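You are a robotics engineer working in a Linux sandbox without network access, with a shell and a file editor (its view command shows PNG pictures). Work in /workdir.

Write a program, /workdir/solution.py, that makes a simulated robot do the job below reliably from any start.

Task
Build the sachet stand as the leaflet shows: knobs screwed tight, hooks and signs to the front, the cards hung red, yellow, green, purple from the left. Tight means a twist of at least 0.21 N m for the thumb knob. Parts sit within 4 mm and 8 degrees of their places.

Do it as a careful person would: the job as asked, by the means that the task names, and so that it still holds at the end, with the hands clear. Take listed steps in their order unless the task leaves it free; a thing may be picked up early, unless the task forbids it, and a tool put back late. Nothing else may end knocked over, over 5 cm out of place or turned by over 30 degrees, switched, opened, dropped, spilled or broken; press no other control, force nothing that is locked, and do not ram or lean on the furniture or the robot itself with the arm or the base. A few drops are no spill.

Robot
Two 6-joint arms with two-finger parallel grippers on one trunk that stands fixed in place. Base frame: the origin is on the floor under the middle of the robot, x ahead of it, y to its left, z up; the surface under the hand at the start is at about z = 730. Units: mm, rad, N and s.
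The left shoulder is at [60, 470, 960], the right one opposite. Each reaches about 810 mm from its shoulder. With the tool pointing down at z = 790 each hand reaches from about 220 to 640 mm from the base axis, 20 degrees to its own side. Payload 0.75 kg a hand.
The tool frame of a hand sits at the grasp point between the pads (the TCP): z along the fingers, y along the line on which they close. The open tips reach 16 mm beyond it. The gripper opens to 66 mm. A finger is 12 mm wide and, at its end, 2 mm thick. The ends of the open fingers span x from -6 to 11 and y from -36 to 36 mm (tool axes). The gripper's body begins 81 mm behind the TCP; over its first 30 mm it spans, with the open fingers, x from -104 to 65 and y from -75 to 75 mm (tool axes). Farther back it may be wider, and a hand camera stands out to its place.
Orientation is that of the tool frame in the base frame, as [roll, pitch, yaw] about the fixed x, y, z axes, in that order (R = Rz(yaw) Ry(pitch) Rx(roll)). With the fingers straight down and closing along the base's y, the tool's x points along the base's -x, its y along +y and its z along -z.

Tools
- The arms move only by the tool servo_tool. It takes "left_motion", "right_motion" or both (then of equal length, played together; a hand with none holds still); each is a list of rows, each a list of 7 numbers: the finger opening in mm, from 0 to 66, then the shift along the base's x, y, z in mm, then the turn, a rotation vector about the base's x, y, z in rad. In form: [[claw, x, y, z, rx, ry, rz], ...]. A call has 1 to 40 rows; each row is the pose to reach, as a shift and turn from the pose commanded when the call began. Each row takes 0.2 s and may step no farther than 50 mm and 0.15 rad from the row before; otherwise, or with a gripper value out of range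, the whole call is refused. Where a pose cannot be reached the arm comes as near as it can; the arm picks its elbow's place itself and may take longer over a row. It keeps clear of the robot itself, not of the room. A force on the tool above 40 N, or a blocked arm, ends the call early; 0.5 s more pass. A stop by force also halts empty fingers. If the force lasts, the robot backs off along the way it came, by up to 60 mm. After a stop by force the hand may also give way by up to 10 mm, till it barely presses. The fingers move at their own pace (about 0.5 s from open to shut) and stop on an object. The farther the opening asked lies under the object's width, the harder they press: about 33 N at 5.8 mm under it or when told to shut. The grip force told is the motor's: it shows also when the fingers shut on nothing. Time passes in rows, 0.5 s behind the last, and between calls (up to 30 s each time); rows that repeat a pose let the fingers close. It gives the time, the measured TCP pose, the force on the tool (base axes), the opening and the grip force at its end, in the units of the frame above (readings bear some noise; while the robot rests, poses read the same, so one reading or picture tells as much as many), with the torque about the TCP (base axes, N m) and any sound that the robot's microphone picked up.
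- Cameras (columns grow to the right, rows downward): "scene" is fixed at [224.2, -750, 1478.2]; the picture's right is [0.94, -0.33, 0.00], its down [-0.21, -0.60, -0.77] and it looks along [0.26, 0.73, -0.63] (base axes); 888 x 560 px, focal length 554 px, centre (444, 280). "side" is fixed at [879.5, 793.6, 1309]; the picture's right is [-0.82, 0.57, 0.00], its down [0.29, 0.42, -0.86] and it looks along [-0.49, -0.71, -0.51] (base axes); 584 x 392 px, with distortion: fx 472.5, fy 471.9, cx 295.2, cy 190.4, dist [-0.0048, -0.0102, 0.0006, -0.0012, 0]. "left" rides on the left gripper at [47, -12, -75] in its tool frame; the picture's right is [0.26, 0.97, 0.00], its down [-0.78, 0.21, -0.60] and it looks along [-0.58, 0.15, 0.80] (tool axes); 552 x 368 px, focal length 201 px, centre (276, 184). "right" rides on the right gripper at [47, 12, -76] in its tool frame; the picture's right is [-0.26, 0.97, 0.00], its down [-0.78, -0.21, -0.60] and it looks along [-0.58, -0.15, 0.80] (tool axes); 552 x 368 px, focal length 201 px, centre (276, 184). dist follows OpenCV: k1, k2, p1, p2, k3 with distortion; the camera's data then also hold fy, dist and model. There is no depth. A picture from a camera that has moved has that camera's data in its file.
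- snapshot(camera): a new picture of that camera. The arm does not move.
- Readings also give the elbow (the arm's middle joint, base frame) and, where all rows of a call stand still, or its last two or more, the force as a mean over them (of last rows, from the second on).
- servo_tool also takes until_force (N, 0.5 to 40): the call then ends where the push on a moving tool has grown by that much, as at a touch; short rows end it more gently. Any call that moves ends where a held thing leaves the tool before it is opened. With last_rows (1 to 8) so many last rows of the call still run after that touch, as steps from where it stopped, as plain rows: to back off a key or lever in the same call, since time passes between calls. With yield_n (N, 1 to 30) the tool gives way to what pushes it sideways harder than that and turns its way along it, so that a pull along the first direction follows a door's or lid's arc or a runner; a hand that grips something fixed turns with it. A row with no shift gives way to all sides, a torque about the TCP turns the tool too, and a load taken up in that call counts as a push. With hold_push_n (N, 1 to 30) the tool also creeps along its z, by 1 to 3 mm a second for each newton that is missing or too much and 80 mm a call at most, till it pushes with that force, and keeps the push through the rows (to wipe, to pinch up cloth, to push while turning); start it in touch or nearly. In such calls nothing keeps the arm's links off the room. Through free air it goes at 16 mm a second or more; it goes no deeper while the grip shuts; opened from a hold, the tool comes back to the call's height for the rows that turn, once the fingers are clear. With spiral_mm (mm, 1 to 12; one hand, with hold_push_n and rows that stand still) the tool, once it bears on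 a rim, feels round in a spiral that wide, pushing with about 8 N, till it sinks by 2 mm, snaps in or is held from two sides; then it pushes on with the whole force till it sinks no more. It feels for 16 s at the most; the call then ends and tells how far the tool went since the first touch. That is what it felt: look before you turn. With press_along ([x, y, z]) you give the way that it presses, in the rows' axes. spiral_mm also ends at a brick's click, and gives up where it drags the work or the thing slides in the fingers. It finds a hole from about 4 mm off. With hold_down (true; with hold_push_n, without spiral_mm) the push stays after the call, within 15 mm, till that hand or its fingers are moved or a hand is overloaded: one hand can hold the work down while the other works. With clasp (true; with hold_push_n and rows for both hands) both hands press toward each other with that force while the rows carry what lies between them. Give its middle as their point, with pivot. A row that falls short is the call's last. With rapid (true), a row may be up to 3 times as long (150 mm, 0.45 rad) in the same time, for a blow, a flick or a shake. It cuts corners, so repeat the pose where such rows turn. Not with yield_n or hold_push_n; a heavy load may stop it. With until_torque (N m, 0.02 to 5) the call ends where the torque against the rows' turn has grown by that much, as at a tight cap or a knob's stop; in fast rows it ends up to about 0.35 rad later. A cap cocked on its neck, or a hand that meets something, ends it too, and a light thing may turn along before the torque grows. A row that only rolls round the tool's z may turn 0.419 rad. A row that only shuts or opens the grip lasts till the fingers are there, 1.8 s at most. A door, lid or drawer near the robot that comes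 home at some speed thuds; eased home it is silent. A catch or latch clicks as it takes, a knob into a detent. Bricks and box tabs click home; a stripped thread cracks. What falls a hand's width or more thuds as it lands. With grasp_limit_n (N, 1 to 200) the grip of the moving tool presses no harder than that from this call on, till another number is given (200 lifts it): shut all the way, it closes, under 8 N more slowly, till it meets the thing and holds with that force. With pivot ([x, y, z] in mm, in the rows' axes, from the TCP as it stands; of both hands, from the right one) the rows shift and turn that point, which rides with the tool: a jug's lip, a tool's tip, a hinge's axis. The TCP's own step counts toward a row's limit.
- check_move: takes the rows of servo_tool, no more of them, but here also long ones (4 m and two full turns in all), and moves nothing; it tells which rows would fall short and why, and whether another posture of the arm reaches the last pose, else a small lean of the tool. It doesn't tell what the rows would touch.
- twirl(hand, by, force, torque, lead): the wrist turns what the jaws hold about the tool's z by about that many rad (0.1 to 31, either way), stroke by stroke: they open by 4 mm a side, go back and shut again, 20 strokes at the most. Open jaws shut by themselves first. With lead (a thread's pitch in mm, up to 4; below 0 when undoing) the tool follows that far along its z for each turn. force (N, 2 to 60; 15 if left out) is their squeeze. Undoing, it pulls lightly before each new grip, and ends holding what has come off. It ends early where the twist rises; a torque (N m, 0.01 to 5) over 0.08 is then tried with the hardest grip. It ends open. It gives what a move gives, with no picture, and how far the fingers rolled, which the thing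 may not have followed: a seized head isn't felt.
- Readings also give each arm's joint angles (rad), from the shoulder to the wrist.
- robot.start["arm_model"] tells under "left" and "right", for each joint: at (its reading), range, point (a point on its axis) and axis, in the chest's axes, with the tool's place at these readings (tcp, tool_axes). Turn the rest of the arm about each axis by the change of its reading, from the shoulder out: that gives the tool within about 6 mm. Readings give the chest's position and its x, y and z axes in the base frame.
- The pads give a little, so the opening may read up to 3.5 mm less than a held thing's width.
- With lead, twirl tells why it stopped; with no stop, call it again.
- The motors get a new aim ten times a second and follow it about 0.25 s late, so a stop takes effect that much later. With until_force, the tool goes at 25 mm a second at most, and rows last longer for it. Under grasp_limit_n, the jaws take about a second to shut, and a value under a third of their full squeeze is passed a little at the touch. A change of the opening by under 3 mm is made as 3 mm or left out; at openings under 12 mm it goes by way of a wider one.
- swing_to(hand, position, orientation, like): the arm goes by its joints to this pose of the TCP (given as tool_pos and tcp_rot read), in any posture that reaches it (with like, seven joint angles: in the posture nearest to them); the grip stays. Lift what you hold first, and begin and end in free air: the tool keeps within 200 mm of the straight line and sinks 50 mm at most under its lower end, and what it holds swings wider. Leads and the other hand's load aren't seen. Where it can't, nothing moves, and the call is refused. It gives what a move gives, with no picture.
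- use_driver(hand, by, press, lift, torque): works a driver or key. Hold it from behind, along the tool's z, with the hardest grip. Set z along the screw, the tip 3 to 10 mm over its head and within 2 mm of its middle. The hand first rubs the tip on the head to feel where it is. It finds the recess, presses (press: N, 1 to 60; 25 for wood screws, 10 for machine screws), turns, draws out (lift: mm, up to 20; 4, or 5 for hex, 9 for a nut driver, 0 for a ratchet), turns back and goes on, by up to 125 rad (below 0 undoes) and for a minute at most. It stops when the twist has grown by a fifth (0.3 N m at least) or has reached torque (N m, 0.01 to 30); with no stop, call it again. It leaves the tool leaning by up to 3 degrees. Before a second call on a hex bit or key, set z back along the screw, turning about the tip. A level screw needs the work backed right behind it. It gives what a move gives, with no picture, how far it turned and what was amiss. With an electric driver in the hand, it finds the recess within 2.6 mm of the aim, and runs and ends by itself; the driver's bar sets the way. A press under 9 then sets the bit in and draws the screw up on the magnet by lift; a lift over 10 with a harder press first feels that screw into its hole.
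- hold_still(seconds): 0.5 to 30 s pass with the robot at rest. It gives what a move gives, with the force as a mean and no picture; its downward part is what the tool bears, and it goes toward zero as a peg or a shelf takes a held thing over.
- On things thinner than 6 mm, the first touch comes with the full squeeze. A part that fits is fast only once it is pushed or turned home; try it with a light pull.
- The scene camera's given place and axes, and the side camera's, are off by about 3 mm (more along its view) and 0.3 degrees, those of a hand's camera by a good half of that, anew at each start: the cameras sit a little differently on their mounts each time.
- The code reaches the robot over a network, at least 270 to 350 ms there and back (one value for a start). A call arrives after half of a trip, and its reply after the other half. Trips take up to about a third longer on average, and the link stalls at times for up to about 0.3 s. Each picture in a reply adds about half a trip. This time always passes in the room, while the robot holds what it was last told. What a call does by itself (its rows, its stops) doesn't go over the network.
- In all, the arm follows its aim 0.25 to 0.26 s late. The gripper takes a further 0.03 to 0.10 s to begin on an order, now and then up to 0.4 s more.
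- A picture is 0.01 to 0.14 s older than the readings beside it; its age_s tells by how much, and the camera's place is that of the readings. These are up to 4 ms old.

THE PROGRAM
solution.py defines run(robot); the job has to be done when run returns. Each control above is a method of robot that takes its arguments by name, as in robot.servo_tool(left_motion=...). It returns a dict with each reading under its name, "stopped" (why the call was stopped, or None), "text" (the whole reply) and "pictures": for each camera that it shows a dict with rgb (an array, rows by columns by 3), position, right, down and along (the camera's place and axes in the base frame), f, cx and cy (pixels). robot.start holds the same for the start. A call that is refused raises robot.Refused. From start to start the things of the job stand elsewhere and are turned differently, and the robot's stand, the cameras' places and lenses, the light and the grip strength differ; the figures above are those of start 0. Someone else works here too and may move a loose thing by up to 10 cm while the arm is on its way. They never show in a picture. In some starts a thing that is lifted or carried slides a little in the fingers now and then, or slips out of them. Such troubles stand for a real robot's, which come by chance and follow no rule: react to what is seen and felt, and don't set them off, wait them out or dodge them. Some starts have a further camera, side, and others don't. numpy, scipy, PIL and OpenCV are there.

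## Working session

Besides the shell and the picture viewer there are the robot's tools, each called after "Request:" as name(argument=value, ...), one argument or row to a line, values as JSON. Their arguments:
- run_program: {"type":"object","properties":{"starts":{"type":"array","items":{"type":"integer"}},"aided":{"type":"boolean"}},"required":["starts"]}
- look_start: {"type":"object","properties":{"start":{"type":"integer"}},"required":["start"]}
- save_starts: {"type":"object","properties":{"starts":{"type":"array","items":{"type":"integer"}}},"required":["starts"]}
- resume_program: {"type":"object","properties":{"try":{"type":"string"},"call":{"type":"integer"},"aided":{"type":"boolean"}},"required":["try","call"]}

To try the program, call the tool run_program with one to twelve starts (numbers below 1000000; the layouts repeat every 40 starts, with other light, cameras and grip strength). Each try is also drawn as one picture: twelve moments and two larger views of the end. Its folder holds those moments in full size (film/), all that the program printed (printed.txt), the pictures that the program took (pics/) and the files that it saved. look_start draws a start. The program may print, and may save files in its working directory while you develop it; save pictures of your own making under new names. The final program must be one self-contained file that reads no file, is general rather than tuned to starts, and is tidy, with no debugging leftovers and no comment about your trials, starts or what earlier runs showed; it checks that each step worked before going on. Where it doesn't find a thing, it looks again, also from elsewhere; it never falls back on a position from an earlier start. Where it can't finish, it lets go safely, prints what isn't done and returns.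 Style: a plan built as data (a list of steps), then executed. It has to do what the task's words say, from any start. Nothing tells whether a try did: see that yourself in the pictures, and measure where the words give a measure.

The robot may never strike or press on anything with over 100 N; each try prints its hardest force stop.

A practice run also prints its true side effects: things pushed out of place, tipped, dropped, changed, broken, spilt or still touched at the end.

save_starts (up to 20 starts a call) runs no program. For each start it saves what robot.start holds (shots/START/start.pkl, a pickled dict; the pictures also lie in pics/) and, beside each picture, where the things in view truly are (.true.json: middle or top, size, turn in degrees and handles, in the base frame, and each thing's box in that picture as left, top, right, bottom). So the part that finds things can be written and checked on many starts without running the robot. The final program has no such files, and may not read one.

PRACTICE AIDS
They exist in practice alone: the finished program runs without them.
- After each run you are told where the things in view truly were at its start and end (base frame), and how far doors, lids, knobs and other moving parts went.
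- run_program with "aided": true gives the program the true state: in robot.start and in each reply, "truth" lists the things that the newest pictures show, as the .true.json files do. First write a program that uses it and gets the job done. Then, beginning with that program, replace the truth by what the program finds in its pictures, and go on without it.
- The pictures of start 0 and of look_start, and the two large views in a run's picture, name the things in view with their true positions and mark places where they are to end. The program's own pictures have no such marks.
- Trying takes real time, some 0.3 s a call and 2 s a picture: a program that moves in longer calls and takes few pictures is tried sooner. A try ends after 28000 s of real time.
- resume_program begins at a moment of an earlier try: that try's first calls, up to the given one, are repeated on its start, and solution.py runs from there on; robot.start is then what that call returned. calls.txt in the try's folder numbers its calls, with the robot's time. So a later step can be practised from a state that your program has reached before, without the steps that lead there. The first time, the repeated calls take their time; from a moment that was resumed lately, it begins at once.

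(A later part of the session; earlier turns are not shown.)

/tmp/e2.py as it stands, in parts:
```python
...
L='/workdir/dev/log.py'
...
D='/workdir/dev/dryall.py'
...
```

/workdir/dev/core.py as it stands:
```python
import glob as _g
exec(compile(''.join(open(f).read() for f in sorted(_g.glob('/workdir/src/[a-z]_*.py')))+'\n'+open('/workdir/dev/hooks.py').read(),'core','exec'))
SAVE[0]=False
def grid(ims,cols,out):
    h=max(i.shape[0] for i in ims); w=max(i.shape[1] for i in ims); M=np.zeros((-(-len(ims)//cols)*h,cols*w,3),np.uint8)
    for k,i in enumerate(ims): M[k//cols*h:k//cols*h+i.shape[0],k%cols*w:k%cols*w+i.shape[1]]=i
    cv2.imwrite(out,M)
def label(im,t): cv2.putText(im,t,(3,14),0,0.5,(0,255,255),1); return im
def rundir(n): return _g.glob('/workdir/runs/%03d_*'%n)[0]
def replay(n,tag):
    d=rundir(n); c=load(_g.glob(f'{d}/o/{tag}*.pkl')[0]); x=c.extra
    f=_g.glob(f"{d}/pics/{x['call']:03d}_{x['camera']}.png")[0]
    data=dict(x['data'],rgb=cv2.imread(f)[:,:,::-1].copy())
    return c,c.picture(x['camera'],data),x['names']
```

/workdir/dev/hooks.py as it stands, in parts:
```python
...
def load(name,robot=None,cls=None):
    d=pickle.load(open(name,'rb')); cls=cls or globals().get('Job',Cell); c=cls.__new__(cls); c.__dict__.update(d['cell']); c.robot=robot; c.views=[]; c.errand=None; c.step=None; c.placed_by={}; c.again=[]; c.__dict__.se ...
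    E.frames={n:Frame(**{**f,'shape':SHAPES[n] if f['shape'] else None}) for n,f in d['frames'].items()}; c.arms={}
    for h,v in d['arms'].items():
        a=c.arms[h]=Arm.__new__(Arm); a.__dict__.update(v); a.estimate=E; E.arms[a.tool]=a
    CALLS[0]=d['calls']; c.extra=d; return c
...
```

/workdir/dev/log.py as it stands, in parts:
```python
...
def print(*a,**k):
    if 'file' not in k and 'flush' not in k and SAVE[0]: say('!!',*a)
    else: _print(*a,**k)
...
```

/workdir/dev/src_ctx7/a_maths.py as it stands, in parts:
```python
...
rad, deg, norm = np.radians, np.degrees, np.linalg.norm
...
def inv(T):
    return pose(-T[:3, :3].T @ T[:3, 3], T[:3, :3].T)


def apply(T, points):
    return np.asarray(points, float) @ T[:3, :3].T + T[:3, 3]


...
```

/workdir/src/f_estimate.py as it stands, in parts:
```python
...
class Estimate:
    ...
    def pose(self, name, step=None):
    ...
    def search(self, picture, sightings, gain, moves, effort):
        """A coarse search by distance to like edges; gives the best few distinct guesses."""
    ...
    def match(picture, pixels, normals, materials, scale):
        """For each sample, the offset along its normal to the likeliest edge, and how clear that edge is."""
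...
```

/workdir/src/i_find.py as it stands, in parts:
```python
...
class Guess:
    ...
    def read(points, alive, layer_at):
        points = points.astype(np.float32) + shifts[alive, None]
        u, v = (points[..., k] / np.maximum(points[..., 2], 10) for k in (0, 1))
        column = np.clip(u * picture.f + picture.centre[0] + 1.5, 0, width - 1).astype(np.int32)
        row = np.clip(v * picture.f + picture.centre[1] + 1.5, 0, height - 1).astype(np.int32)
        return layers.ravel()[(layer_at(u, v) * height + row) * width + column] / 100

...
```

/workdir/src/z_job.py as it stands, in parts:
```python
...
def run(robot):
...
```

View /workdir/v/a.png

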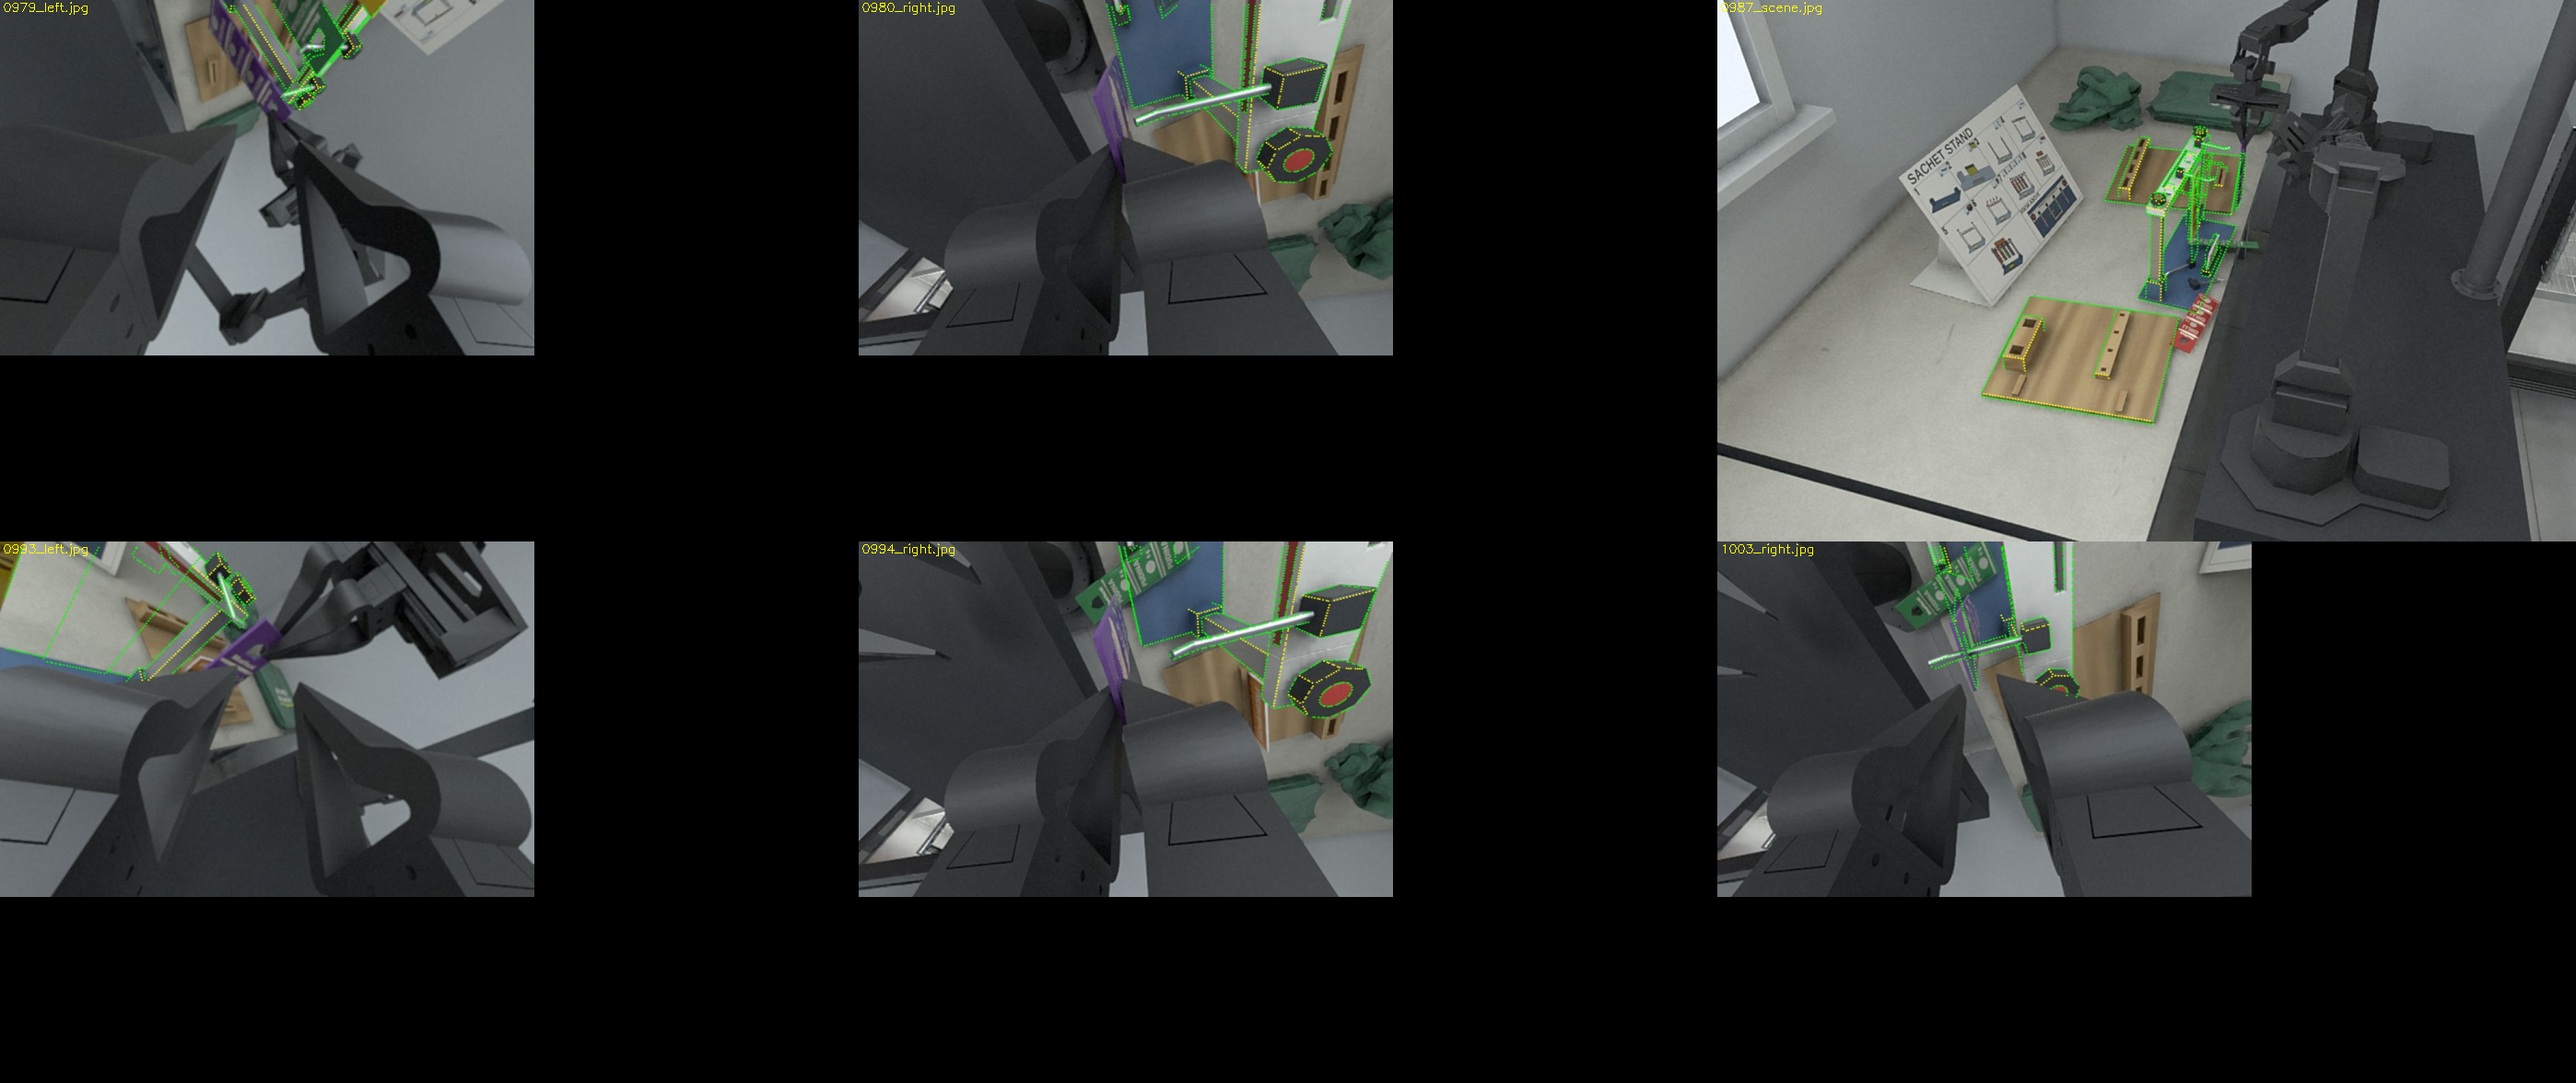

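```bash
cd /workdir; ls runs/045_start52/o | grep "^09[56].*jpg" | tr '\n' ' '; cat > dev/t3.py <<'E'
from rp import *
d='../runs/045_start52'
ims=[]
fs=[f for f in sorted(glob.glob(d+'/o/09[5-8]*.pkl')) if 'x.' not in f]
fs=[f for f in fs if int(os.path.basename(f)[:4]) in (957,958,961,976,987,988)]
for f in fs:
    c=load(f); nm=c.extra['camera']; D=c.extra['data']
    P=apply(inv(c.pose(nm))@c.pose('bar'),(0,-20,-10)); px=(P[:2]/P[2]*D['f']+[D['cx'],D['cy']])*1.5
    r=100 if nm in('scene','side') else 200
    im=cv2.getRectSubPix(cv2.imread(f[:-3]+'jpg'),(2*r,2*r),tuple(map(float,px)))
    ims.append(label(cv2.resize(im,(420,420),interpolation=cv2.INTER_CUBIC),os.path.basename(f)))
grid(ims,3,'../v/b.png')
E
cd dev; python3 t3.py
```

```text
0957_scene.jpg 0958_side.jpg 0961_view 0.jpg 0966_right.jpg 0968_right.jpg 
```

View /workdir/v/b.png

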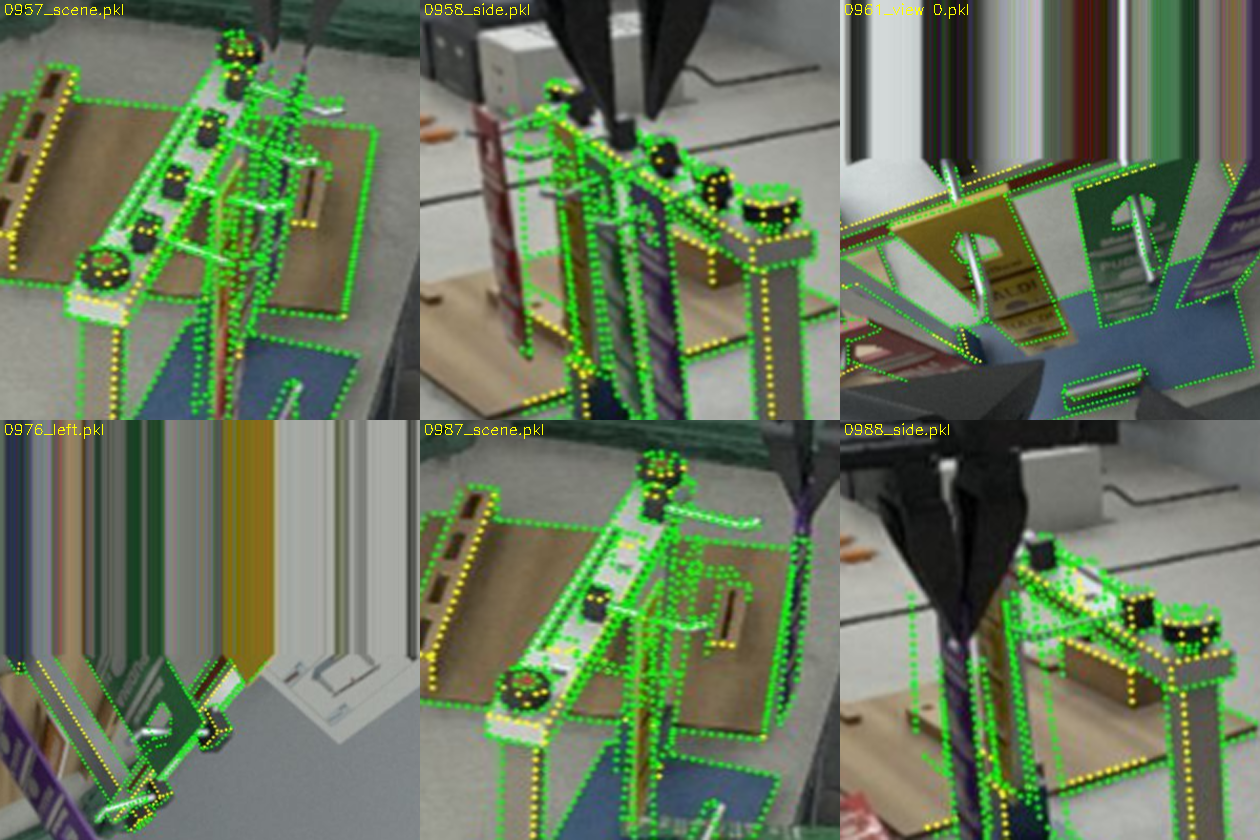

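```bash
cd /workdir
cat > dev/st1.py <<'E'
import glob,re,sys,numpy as np,collections
runs=sys.argv[1:]
print('slides: change of TRUE in-tool position between first watch and later / vs nominal')
miss=collections.defaultdict(list)
for r in runs:
  for d in sorted(glob.glob(f'/workdir/runs/{r}_*')):
    try: L=open(d+'/log.txt',errors='ignore').read().split('\n')
    except: continue
    cur=None; out=[]; n=0; prev=None
    for i,l in enumerate(L):
        m=re.search(r'took (\S+)',l)
        if m: cur=m[1] if m[1] not in('red','yellow','green','purple') else 'card'; n=0; prev=None; first=True
        if 'feel_in' in l: n+=1
        if 'seated' in l and cur: miss[cur].append(n); cur=None
        m=re.match(r'\[(\d+) .*held (.*) in tool (.*) \| .*truth d\[(.*?)\].*ref +d\[(.*?)\]',l)
        if m:
            t=np.array(m[3].split(),float); e=np.array(m[4].split(),float)-np.array(m[5].split(),float)
            sh=any('SHIFTED' in x for x in L[i-4:i])
            if np.linalg.norm(e)>4.5 or (prev is not None and np.linalg.norm(t-prev)>3.5): out.append('%s %s%s dt%s err%s'%(m[1],m[2][:4],'*'*sh,'' if prev is None else (t-prev).round().astype(int),e.round().astype(int)))
            prev=t
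    if out: print(d[-11:],'; '.join(re.sub(' +',' ',o) for o in out[:7]))
for k,v in miss.items(): print(k,len(v),sorted(collections.Counter(v).items()))
E
python3 dev/st1.py 044 045; grep -a "!!" runs/04[45]_*/log.txt | sed 's/.*!! //; s/ (the readings.*//; s/stopped in row.*/STOP/; s/.*: the/the/' | sort | uniq -c | sort -rn | head -30
```

```text
slides: change of TRUE in-tool position between first watch and later / vs nominal
044_start45 292 bar* dt[ 3 0 -5] err[-1 -1 0]; 305 bar* dt[ 3 0 -5] err[0 0 0]
044_start49 817 hook dt[0 0 0] err[-3 0 -4]; 819 hook dt[0 0 0] err[-4 0 -4]; 823 hook dt[-1 0 -1] err[-4 0 -4]; 909 yell dt err[ 3 -2 -15]; 912 yell dt[ 0 0 -1] err[ 3 -2 -16]; 917 yell dt[0 0 0] err[ 3 -2 -16]; 922 yell dt[0 0 1] err[ 3 -2 -14]
044_start52 967 hook* dt[6 0 0] err[10 1 -9]; 971 hook dt[-1 0 1] err[10 2 -7]; 975 hook* dt[-11 2 0] err[ 1 -3 -2]; 982 hook dt[-1 0 1] err[ 2 -12 4]; 994 hook* dt[-10 0 6] err[-4 -2 18]
044_start54 211 post dt err[ 2 2 -14]; 216 post dt[-1 0 1] err[ 1 1 -11]; 221 post dt[-1 0 0] err[ 1 1 -9]; 581 knob* dt[-8 0 6] err[-4 -5 8]; 585 knob* dt[ 9 -1 -9] err[ 1 0 -2]
045_start44 419 bar* dt err[-4 -5 0]
045_start46 605 knob dt err[ 0 2 -12]; 615 knob dt[0 0 0] err[ 0 0 -5]; 983 hook* dt err[-2 -3 23]; 987 hook* dt[-11 0 0] err[10 -1 25]; 992 hook dt[-1 0 1] err[12 -1 27]; 997 hook dt[0 0 0] err[12 1 26]
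045_start49 485 post* dt[-1 0 1] err[2 2 4]; 538 post* dt[6 0 4] err[ -2 -15 21]; 602 post* dt err[ -1 -10 -28]; 607 post* dt[-21 0 0] err[-2 1 -1]; 612 post dt[-1 0 -5] err[-3 0 -8]
045_start52 223 post* dt[-4 0 1] err[3 1 6]; 894 gree* dt[ 2 -2 -8] err[-1 4 -8]; 897 gree dt[ 0 0 -1] err[-1 3 -8]; 911 gree* dt[-3 2 8] err[ 2 0 -1]; 977 purp* dt err[-1 3 5]; 980 purp dt[0 0 0] err[-1 2 5]; 994 purp* dt[ 2 -1 -4] err[1 1 0]
plate 16 [(1, 16)]
post 37 [(1, 34), (2, 1), (3, 1), (4, 1)]
bar 13 [(0, 1), (1, 3), (2, 2), (3, 5), (5, 1), (6, 1)]
knob 33 [(0, 10), (1, 14), (2, 1), (3, 1), (4, 2), (5, 2), (6, 1), (8, 1), (10, 1)]
hook 48 [(1, 47), (5, 1)]
card 13 [(0, 13)]
header 3 [(1, 1), (2, 2)]
     28 the foot has been moved
     24 put a hook into hole 1: no hand can take the hook 4 to its place
     13 the foot is not to be seen
     12 put a hook into hole 1: no hand can take the hook 1 to its place
     12 lay the cross bar on the posts: no hand can take the bar to its place
     10 the left tray has been moved
     10 the hook 2 is not between the fingers
      9 the left arm was stopped: STOP
      8 the left arm does not reach there
      7 the hook 4 is not where it was
      6 the red card is not to be seen
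      6 the left arm cannot go straight there
      6 the hook 4 is not to be seen
      6 the foot slipped out of the fingers
      5 the yellow card is not to be seen
      5 the right tray has been moved
      5 the left tray is not where it was
      5 the fingers did not close on the knob 2
      5 the fingers did not close on the knob 1
      4 the red card is not where it was
      3 the yellow card is not where it was
      3 the yellow card is not between the fingers
      3 the wire has missed the card's hole
      3 the plate is not to be seen
      3 the left tray is not to be seen
      2 the red card is not between the fingers
      2 the post 1 is not where it was
      2 the knob 2 has caught askew
      2 the foot is not where it was
      2 the bar is not to be seen
```

```bash
cd /workdir; ls; wc -c src/*.py; free -m; nproc
```

```text
G
H
L
O
build.py
dev
mont.py
pics
runs
shots
solution.py
src
start0
summ.py
v
  2273 src/a_maths.py
  3357 src/b_kinematics.py
  6861 src/c_shape.py
  6540 src/d_parts.py
  5828 src/e_picture.py
 18335 src/f_estimate.py
  7977 src/g_arm.py
 14763 src/h_cell.py
 22780 src/i_find.py
  3807 src/j_hands.py
 12441 src/k_foot.py
 12212 src/l_seat.py
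  7095 src/m_ways.py
  2194 src/n_bar.py
  4154 src/o_knobs.py
  2670 src/p_cards.py
 11434 src/z_job.py
144721 total
               total        used        free      shared  buff/cache   available
Mem:            3984         380        3462          13         395        3604
Swap:              0           0           0
2
```

```bash
cd /workdir; cat src/a_maths.py src/b_kinematics.py src/c_shape.py src/d_parts.py
```

```text
"""Builds the sachet stand with both arms, guided by the hand cameras."""
from collections import namedtuple
from contextlib import suppress
from dataclasses import dataclass, field, replace
from itertools import product, takewhile
from operator import itemgetter

import cv2
import numpy as np
from scipy.sparse.csgraph import dijkstra
from scipy.spatial.transform import Rotation

rad, deg, norm = np.radians, np.degrees, np.linalg.norm
X, Y, Z = np.eye(3)
HANDS = ("left", "right")
OTHER = {"left": "right", "right": "left"}
TABLE = 730.0


# ---------------------------------------------------------------- rigid motions

def pose(p=(0, 0, 0), R=None):
    T = np.eye(4)
    T[:3, 3] = p
    if R is not None:
        T[:3, :3] = R
    return T


def skew(w):
    return np.array([[0, -w[2], w[1]], [w[2], 0, -w[0]], [-w[1], w[0], 0.0]])


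def turn(w):
    angle = norm(w)
    if angle < 1e-12:
        return np.eye(3)
    K = skew(np.asarray(w) / angle)
    return np.eye(3) + np.sin(angle) * K + (1 - np.cos(angle)) * K @ K


def Rx(a):
    c, s = np.cos(a), np.sin(a)
    return np.array([[1, 0, 0], [0, c, -s], [0, s, c]])


def Ry(a):
    c, s = np.cos(a), np.sin(a)
    return np.array([[c, 0, s], [0, 1, 0], [-s, 0, c]])


def Rz(a):
    c, s = np.cos(a), np.sin(a)
    return np.array([[c, -s, 0], [s, c, 0], [0, 0, 1]])


def rotvec(R):
    return Rotation.from_matrix(R).as_rotvec()


def inv(T):
    return pose(-T[:3, :3].T @ T[:3, 3], T[:3, :3].T)


def apply(T, points):
    return np.asarray(points, float) @ T[:3, :3].T + T[:3, 3]


def adjoint(T):
    A = np.zeros((6, 6))
    A[:3, :3] = A[3:, 3:] = T[:3, :3]
    A[:3, 3:] = skew(T[:3, 3]) @ T[:3, :3]
    return A


def unit(v):
    return np.asarray(v, float) / (norm(v, axis=-1, keepdims=True) + 1e-12)


def wrap(a):
    return (a + np.pi) % (2 * np.pi) - np.pi


def yaw_of(T):
    return np.arctan2(T[1, 0], T[0, 0])


def flat(x, y, z, yaw):
    return pose((x, y, z), Rz(yaw))


def shifted(T, d):
    return pose(T[:3, 3] + d, T[:3, :3])


def difference(A, B):
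    """The shift and the turn, in base axes, that take pose A to pose B."""
    return B[:3, 3] - A[:3, 3], rotvec(B[:3, :3] @ A[:3, :3].T)


def angle_between(a, b):
    return deg(np.arccos(np.clip(unit(a) @ unit(b), -1, 1)))


# ---------------------------------------------------------------- the arms' build

SIDE = {"left": -1, "right": 1}
LOWEST = np.array([-3.054, -1.815, 0.25, -3.054, 0.15, -3.054])
HIGHEST = np.array([3.054, 1.222, 3.107, 3.054, 2.199, 3.054])
UPPER_ARM, FOREARM, HAND = np.array([59.55, 0, 300]), 300.0, 199.7
DOWN = np.diag([-1.0, 1, -1])


def shoulder(hand):
    return np.array([60, -470.0 * SIDE[hand], 960])


def links(hand, q):
    """The poses of the upper arm, the forearm and the tool, then a point on each joint's axis and that axis."""
    s, base = SIDE[hand], shoulder(hand)
    waist = Rz(s * q[0])
    upper = waist @ Ry(q[1])
    elbow = base + upper @ UPPER_ARM
    fore = upper @ Ry(q[2])
    wrist = elbow + FOREARM * fore[:, 2]
    rolled = fore @ Rz(s * q[3])
    bent = rolled @ Ry(q[4])
    tool = pose(wrist + HAND * bent[:, 2], bent @ Rz(s * q[5]))
    axes = np.array([s * Z, waist[:, 1], waist[:, 1], s * fore[:, 2], rolled[:, 1], s * bent[:, 2]])
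    return pose(base, upper), pose(elbow, fore), tool, np.array([base, base, elbow, wrist, wrist, wrist]), axes


def forward(hand, q):
    return links(hand, q)[2]


def jacobian(hand, q, point):
    """How each joint shifts a point (base frame) that rides on the tool, and how it turns the tool."""
    pivots, axes = links(hand, q)[3:]
    return np.vstack([np.cross(axes, point - pivots).T, axes.T])


def inverse(hand, T):
    """The joint angles for a tool pose, elbow up; the arm is left straight where the pose lies too far."""
    s, w = SIDE[hand], T[:3, 3] - HAND * T[:3, 2] - shoulder(hand)
    upper, kink = norm(UPPER_ARM), np.arctan2(UPPER_ARM[0], UPPER_ARM[2])
    cosine = (w @ w - upper ** 2 - FOREARM ** 2) / (2 * upper * FOREARM)
    fold = np.arccos(max(cosine, -1)) if cosine < 1 else 1 - cosine
    q1, q3 = np.arctan2(w[1], w[0]), fold + kink
    q2 = np.arctan2(np.hypot(w[0], w[1]), w[2]) - np.arctan2(FOREARM * np.sin(fold), upper + FOREARM * np.cos(fold)) - kink
    M = (Rz(q1) @ Ry(q2 + q3)).T @ T[:3, :3]
    return np.array([s * q1, q2, q3, s * np.arctan2(M[1, 2], M[0, 2]), np.arccos(np.clip(M[2, 2], -1, 1)),
                     s * np.arctan2(M[2, 1], -M[2, 0])])


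def within_reach(hand, T, reach=592.0):
    """The pose itself, or one that is as much nearer the shoulder as the arm's length asks."""
    w = T[:3, 3] - HAND * T[:3, 2] - shoulder(hand)
    return shifted(T, min(np.sqrt(max(reach ** 2 - w[2] ** 2, 0)) - norm(w[:2]), 0) * unit(w * [1, 1, 0]))


def joint_room(q):
    """How far the nearest joint is from its limit."""
    return min((q - LOWEST).min(), (HIGHEST - q).min())


def gravity_load(hand, q):
    """The arm's own weight on each joint, as a share of the most that it can be."""
    _, _, tool, pivots, axes = links(hand, q)
    middles = np.array([(pivots[1] + pivots[2]) / 2, (pivots[2] + pivots[3]) / 2, (pivots[3] + tool[:3, 3]) / 2])
    borne = np.array([[0, 0, 0], [1, 1, 1], [0, 1, 1], [0, 0, 1], [0, 0, 1], [0, 0, 0]])
    levers = borne @ middles - borne.sum(1)[:, None] * pivots
    return (levers[:, 0] * axes[:, 1] - levers[:, 1] * axes[:, 0]) / [1, 1300, 550, 100, 100, 1]


def leaning(point, toward=0.0, tilt=0.0, roll=0.0):
    """A tool pose whose fingers lean from straight down toward an azimuth, rolled about their own axis."""
    return pose(point, Rz(toward) @ Ry(-tilt) @ DOWN @ Rz(roll))


# ---------------------------------------------------------------- shapes

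MATERIALS = ("any", "blue", "wood", "dark", "white", "red", "yellow", "green", "purple", "steel")


def boxes_from(extents):
    """Boxes from their ranges along x, y and z. A box is five rows: its middle, its three axes and its half sizes."""
    extents = np.asarray(extents, float)
    axes = np.tile(np.eye(3), (len(extents), 1, 1))
    return np.concatenate([extents.mean(2)[:, None], axes, np.abs(np.diff(extents)).transpose(0, 2, 1) / 2], 1)


def placed(T, boxes):
    return np.concatenate([apply(T, boxes[:, :1]), boxes[:, 1:4] @ T[:3, :3].T, boxes[:, 4:]], 1)


def corners(boxes):
    signs = np.array([[x, y, z] for x in (-1, 1) for y in (-1, 1) for z in (-1, 1)])
    return boxes[:, :1] + (signs * boxes[:, 4:]) @ boxes[:, 1:4]


def separation(ours, theirs, enough=40.0):
    """For each of our boxes, about how far it is from the nearest of theirs; below zero where they overlap."""
    spans = [(np.abs(b[:, 1:4]) * b[:, 4, :, None]).sum(1) for b in (ours, theirs)]
    apart = (np.abs(ours[:, None, 0] - theirs[None, :, 0]) - spans[0][:, None] - spans[1][None]).max(2)
    i, j = np.nonzero(apart < enough)
    a, b = ours[i], theirs[j]
    crossed = np.cross(a[:, 1:4, None], b[:, None, 1:4]).reshape(-1, 9, 3)
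    lengths = norm(crossed, axis=2, keepdims=True)
    axes = np.concatenate([a[:, 1:4], b[:, 1:4], crossed / np.maximum(lengths, 1e-6)], 1).transpose(0, 2, 1)
    gaps = np.abs((a[:, :1] - b[:, :1]) @ axes) - a[:, 4:] @ np.abs(a[:, 1:4] @ axes) - b[:, 4:] @ np.abs(b[:, 1:4] @ axes)
    gaps[:, 0, 6:][lengths[..., 0] < 1e-3] = -np.inf
    out = np.full(len(ours), enough)
    np.minimum.at(out, i, gaps[:, 0].max(1))
    return out


class Shape:
    """A rigid thing: convex solids, which hide what lies behind them, and edges to look for."""

    def __init__(self):
        self.solids, self.boxes, self.parts = [], np.zeros((0, 5, 3)), []
        self.cache, self.spots = None, np.zeros((0, 7))

    def paint(self, points, normal, material):
        """Spots that show a material to whoever faces them; with no normal, to all sides."""
        rest = np.tile(np.r_[normal, MATERIALS.index(material)], (len(points), 1))
        self.spots = np.vstack([self.spots, np.c_[points, rest]])
        return self

    def edge(self, a, b, face1, face2, material, radius=0.0, weight=1.0):
        """The faces are given as vectors from the edge across them; a radius makes it a rod's outline."""
        a, b = np.asarray(a, float), np.asarray(b, float)
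        length = norm(b - a)
        trim = min(0.7, length / 8) if length > 4 else 0.0
        count = max(1, round(length - 2 * trim))
        along = trim + (np.arange(count) + 0.5) / count * (length - 2 * trim)
        points = a + np.outer(along / length, b - a)
        rest = np.r_[(b - a) / length, face1, face2, MATERIALS.index(material), radius, weight, len(self.parts)]
        self.parts.append(np.hstack([points, np.tile(rest, (count, 1))]))
        return self

    def prism(self, outline, low, high, material, T=np.eye(4), weight=1.0, skip=""):
        """A convex, anticlockwise outline drawn out along z; skip names edges to leave out: b(ottom), t(op), s(ide)."""
        outline = np.asarray(outline, float)
        count, middle, R = len(outline), outline.mean(0), T[:3, :3]
        rise = R[:, 2] * (high - low)
        bottom = apply(T, np.c_[outline, np.full(count, low)])
        normals, offsets = [R[:, 2], -R[:, 2]], [R[:, 2] @ (bottom[0] + rise), -R[:, 2] @ bottom[0]]
        for i in range(count):
            a, b = bottom[i], bottom[(i + 1) % count]
            out = unit(np.cross(b - a, R[:, 2]))
            normals.append(out)
            offsets.append(out @ a)
            across = 2 * out * (out @ (apply(T, np.r_[middle, low]) - a))
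            if material and "b" not in skip:
                self.edge(a, b, rise, across, material, weight=weight)
            if material and "t" not in skip:
                self.edge(a + rise, b + rise, -rise, across, material, weight=weight)
            if material and "s" not in skip:
                self.edge(a, a + rise, b - a, bottom[i - 1] - a, material, weight=weight)
        self.solids.append((np.array(normals), np.array(offsets)))
        extent = np.c_[np.c_[outline.min(0), outline.max(0)].T, [low, high]].T
        self.boxes = np.concatenate([self.boxes, placed(T, boxes_from([extent]))])
        return self

    def box(self, middle, size, material, **options):
        (x, y, z), (w, d, h) = middle, np.asarray(size) / 2
        return self.prism(rectangle(x, y, 2 * w, 2 * d), z - h, z + h, material, **options)

    def loop(self, outline, z, material, T=np.eye(4), inside=True, weight=1.0):
        """The rim of a hole or of a printed patch; the material lies inside it or around it."""
        points = apply(T, np.c_[outline, np.full(len(outline), z)])
        for a, b in zip(points, np.roll(points, -1, 0)):
            across = unit(np.cross(T[:3, 2], b - a))
            across = across * (across @ (points.mean(0) - a)) * (2 if inside else -2)
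            self.edge(a, b, across, across, material, weight=weight)
        return self

    def rod(self, a, b, radius, material="any", weight=1.0, solid=True):
        for side in (radius, -radius):
            self.edge(a, b, np.zeros(3), np.zeros(3), material, side, weight)
        if solid:
            axis = unit(np.subtract(b, a))
            side = unit(np.cross(axis, X if abs(axis[0]) < 0.9 else Y))
            T = pose(a, np.c_[side, np.cross(axis, side), axis])
            self.prism(ring(0, 0, radius, 6), 0, norm(np.subtract(b, a)), None, T)
        return self

    def turned_to(self, eye):
        """The spots that face an eye in the shape's frame."""
        normals = self.spots[:, 3:6]
        return self.spots[(unit(eye - self.spots[:, :3]) * normals).sum(1) >= 0.3 * norm(normals, axis=1)]

    @property
    def samples(self):
        if self.cache is None:
            self.cache = np.vstack(self.parts)
        return self.cache


def rectangle(x, y, width, depth):
    return np.array([[-1, -1], [1, -1], [1, 1], [-1, 1]]) * [width / 2, depth / 2] + [x, y]


def ring(x, y, radius, count=16, phase=0.0):
    a = phase + np.arange(count) * 2 * np.pi / count
    return np.c_[x + radius * np.cos(a), y + radius * np.sin(a)]


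def hidden(eye, points, solids, skin=0.25):
    """Which points the solids hide from the eye; all in one frame."""
    out = np.zeros(len(points), bool)
    rays = points - eye
    for normals, offsets in solids:
        gap = offsets - skin - normals @ eye
        rate = rays @ normals.T
        t = gap / np.where(np.abs(rate) < 1e-9, 1e-9, rate)
        enter = np.where(rate < 0, t, 0).max(1)
        leave = np.where(rate >= 0, t, 1).min(1)
        out |= enter < leave
    return out


# ---------------------------------------------------------------- the things of the job; each one's front faces its own -y

UPRIGHT = pose(R=Rx(np.pi / 2))
SOCKETS = [(-135, 30), (135, 30)]
PLATE_TOP, SOCKET_TOP, HOLDER_TOP, HOLDER_Y = 6.0, 50.0, 18.5, -47.0
POST_LENGTH, STUD_TOP, BAR_THICKNESS = 200.0, 226.0, 14.0
HOOK_HOLES, HOOK_Y, SLOT_Y = (-93, -31, 31, 93), -7.0, 10.0
WIRE = np.array([[0, -7, 10], [0, -54, 10.3], [0, -68.5, 15.5]])
CARD_HOLE = np.array([[-8, 122], [8, 122], [8, 132.3], [0, 140.6], [-8, 132.3]])
COLOURS = ("red", "yellow", "green", "purple")


def lattice(xs, ys, zs):
    return np.array([(x, y, z) for x in xs for y in ys for z in zs], float)


def foot_shape():
    shape = Shape().box((0, 0, PLATE_TOP / 2), (304, 124, PLATE_TOP), "blue")
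    shape.paint(lattice((-135, -70, 70, 135), (-45, -5), [PLATE_TOP]), Z, "blue").paint(lattice((-60, 0, 60), [45], [PLATE_TOP]), Z, "blue")
    shape.paint(lattice((-30, 0, 30), [HOLDER_Y], [HOLDER_TOP]), Z, "dark")
    for x, y in SOCKETS:
        shape.prism(rectangle(x, y, 31, 31), PLATE_TOP, SOCKET_TOP, "blue", skip="b", weight=0.5)
        shape.loop(rectangle(x, y, 21, 21), SOCKET_TOP, "any", inside=False, weight=0.5)
    shape.prism(rectangle(0, HOLDER_Y, 89, 18), PLATE_TOP, HOLDER_TOP, "dark")
    return shape.loop(rectangle(0, HOLDER_Y, 71, 5), HOLDER_TOP, "dark", weight=0.4)


def bar_shape():
    shape = Shape().box((0, 0, BAR_THICKNESS / 2), (298, 34, BAR_THICKNESS), "any")
    shape.paint(lattice((-114, -62, 0, 62, 114), [-5], [BAR_THICKNESS]), Z, "white").paint(lattice((-112, 112), [9], [BAR_THICKNESS]), Z, "white")
    shape.paint(lattice((-90, -30, 30, 90), [-17], [7]), -Y, "red")
    for x, _ in SOCKETS:
        shape.loop(ring(x, 0, 4.6), BAR_THICKNESS, "white", inside=False)
    for x in HOOK_HOLES:
        shape.loop(rectangle(x, HOOK_Y, 8.3, 8.3), BAR_THICKNESS, "white", inside=False)
    shape.loop(rectangle(0, SLOT_Y, 150.8, 4.6), BAR_THICKNESS, "white", inside=False)
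    return shape.loop(rectangle(0, 7, 220, 6), 17, "red", UPRIGHT)


def post_shape():
    shape = Shape().box((0, 0, POST_LENGTH / 2), (20, 20, POST_LENGTH), "any")
    for side in (X, Y, -X, -Y):
        shape.paint(lattice([0], [0], (20, 60, 100, 140, 180)) + 10 * side, side, "steel")
    return shape.rod((0, 0, POST_LENGTH), (0, 0, STUD_TOP), 4).loop(ring(0, 0, 3.8, 10), STUD_TOP, "any")


def hook_shape():
    shape = Shape().box((0, 0, 9), (14, 14, 18), "dark").box((0, 0, -6), (7, 7, 12), "any", weight=0.5)
    shape.rod(WIRE[0], WIRE[1], 2).rod(WIRE[1], WIRE[2], 2).paint(np.linspace((0, -16, 10), WIRE[1], 5), 0 * Z, "steel")
    shape.paint(lattice((-3, 3), (-3, 3), [18]), Z, "dark")
    for side in (X, Y, -X):
        shape.paint(lattice([0], [0], (5, 13)) + 7 * side, side, "dark")
    return shape.edge(WIRE[2] - 1.5 * X, WIRE[2] + 1.5 * X, 9 * Y, 9 * Y, "any")


def knob_shape():
    shape = Shape().prism(ring(0, 0, 15, 8, np.pi / 8), 4.5, 16, "dark").prism(ring(0, 0, 8, 8), 0, 4.5, None)
    shape.paint(np.c_[ring(0, 0, 3, 4), [16] * 4], Z, "red").paint(np.c_[ring(0, 0, 11, 6), [16] * 6], Z, "dark")
    return shape.loop(ring(0, 0, 7), 16, "red")


def card_shape(colour):
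    shape = Shape().box((0, 0, 75), (42, 1.5, 150), colour)
    for side in (Y, -Y):
        shape.paint(lattice((-14, 14), [0], (45, 75, 105, 120, 140)) + 0.75 * side, side, colour)
        shape.loop(CARD_HOLE, 0.75 * side[1], colour, UPRIGHT, inside=False)
    return shape


def sign_shape(width, height):
    return Shape().box((0, 0, height / 2), (width, 4, height), "any")


def tray_shape(middle, racks):
    shape = Shape().box((*middle, 4), (260, 300, 8), "wood")
    shape.paint(lattice((-115, -40, 40, 115), (-135, -60, 60, 135), [8]) + (*middle, 0), Z, "wood")
    for x, y, width, depth, top in racks:
        shape.prism(rectangle(x, y, width, depth), 8, top, "wood", skip="b", weight=0.35)
    return shape


TRAYS = ("left tray", "right tray")
FULL_RACKS = {"left tray": boxes_from([((-50, 50), (-15, 15), (0, 236))]), "right tray": boxes_from([((-120, 120), (120, 130), (0, 160))])}
SHAPES = {
    "edge": Shape().edge(-450 * Y, 450 * Y, 50 * X, 50 * X, "any"),
    "foot": foot_shape(), "bar": bar_shape(), "plate": sign_shape(70, 52), "header": sign_shape(150, 62),
    "left tray": tray_shape((15, -110), [(0, 0, 108.5, 38, 43), (44, -155, 174, 26, 22)]),
    "right tray": tray_shape((0, 20), [(0, 125, 253, 27, 38), (0, 0, 169, 22, 22), (0, -90, 88.5, 22, 22)]),
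    **{f"post {i}": post_shape() for i in (1, 2)}, **{f"knob {i}": knob_shape() for i in (1, 2)},
    **{f"hook {i}": hook_shape() for i in (1, 2, 3, 4)}, **{f"{c} card": card_shape(c) for c in COLOURS}}


# ---------------------------------------------------------------- the room that an arm takes

FINGER = [((-3, 9), (0, 3), (2, 16)), ((-9, 12), (0, 8), (-16, 2)), ((-16, 17), (1, 15), (-36, -16)),
          ((-23, 31), (3, 24), (-62, -36)), ((-22, 22), (3, 25), (-80, -62))]
FINGER_OUTLINES = [
    [(-3, 0, 16), (10, 0, 16), (-3, 3, 16), (10, 3, 16), (-24, 4, -56), (-24, 22, -56), (19, 4, -40), (20, 20, -40),
     (21, 24, -62), (21, 4, -62)],
    [(x, y, z) for x, z in [(18, -40), (27, -46), (31, -52), (31.5, -57), (28, -61), (20, -62)] for y in (4, 23)],
    [(x, y, z) for x in (-22, 21.5) for y in (4, 25) for z in (-58, -78)]]
FINGER_EDGES = [((9.7, 2.2, 12.8), (17.7, 16.6, -24.9), (-8, -2, -2)), ((8, -0.4, 15), (-1, -0.6, 14.4), (0, 2, -10)),
                ((-2, -0.1, 9.4), (-18.9, 4.3, -39.6), (8, 3, 0))]
GRIPPER_BODY = boxes_from([((-22, 22), (-75, 75), (-102, -80)), ((20, 66), (-25, 25), (-102, -73)),
                           ((-105, -20), (-24, 24), (-138, -98)), ((-45, 38), (-32, 32), (-225, -102))])
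UPPER_ARM_BOXES = boxes_from([((-30, 30), (-40, 40), (0, 300)), ((-30, 90), (-40, 40), (270, 335))])
FOREARM_BOXES = boxes_from([((-30, 30), (-35, 35), (0, 300))])
TRUNK_FRONT = 178.0
BEAM = Shape().prism(rectangle(TRUNK_FRONT - 219, 0, 438, 1220), 780, 834, None)
TRUNK = boxes_from([((-260, TRUNK_FRONT + 6), (-610, 610), (774, 840)), ((-240, -170), (-35, 35), (834, 1700))])


def gripper_boxes(gap):
    fingers = [(x, [s * (gap / 2 + v) for v in y], z) for s in (-1, 1) for x, y, z in FINGER]
    return np.concatenate([boxes_from(fingers), GRIPPER_BODY])


def fingers_shape(gap):
    shape = Shape()
    for mirror in ([1, -1, 1], [1, 1, 1]):
        for a, b, face in np.array(FINGER_EDGES):
            shape.edge((a + gap / 2 * Y) * mirror, (b + gap / 2 * Y) * mirror, face * mirror, face * mirror, "dark")
    return shape
```

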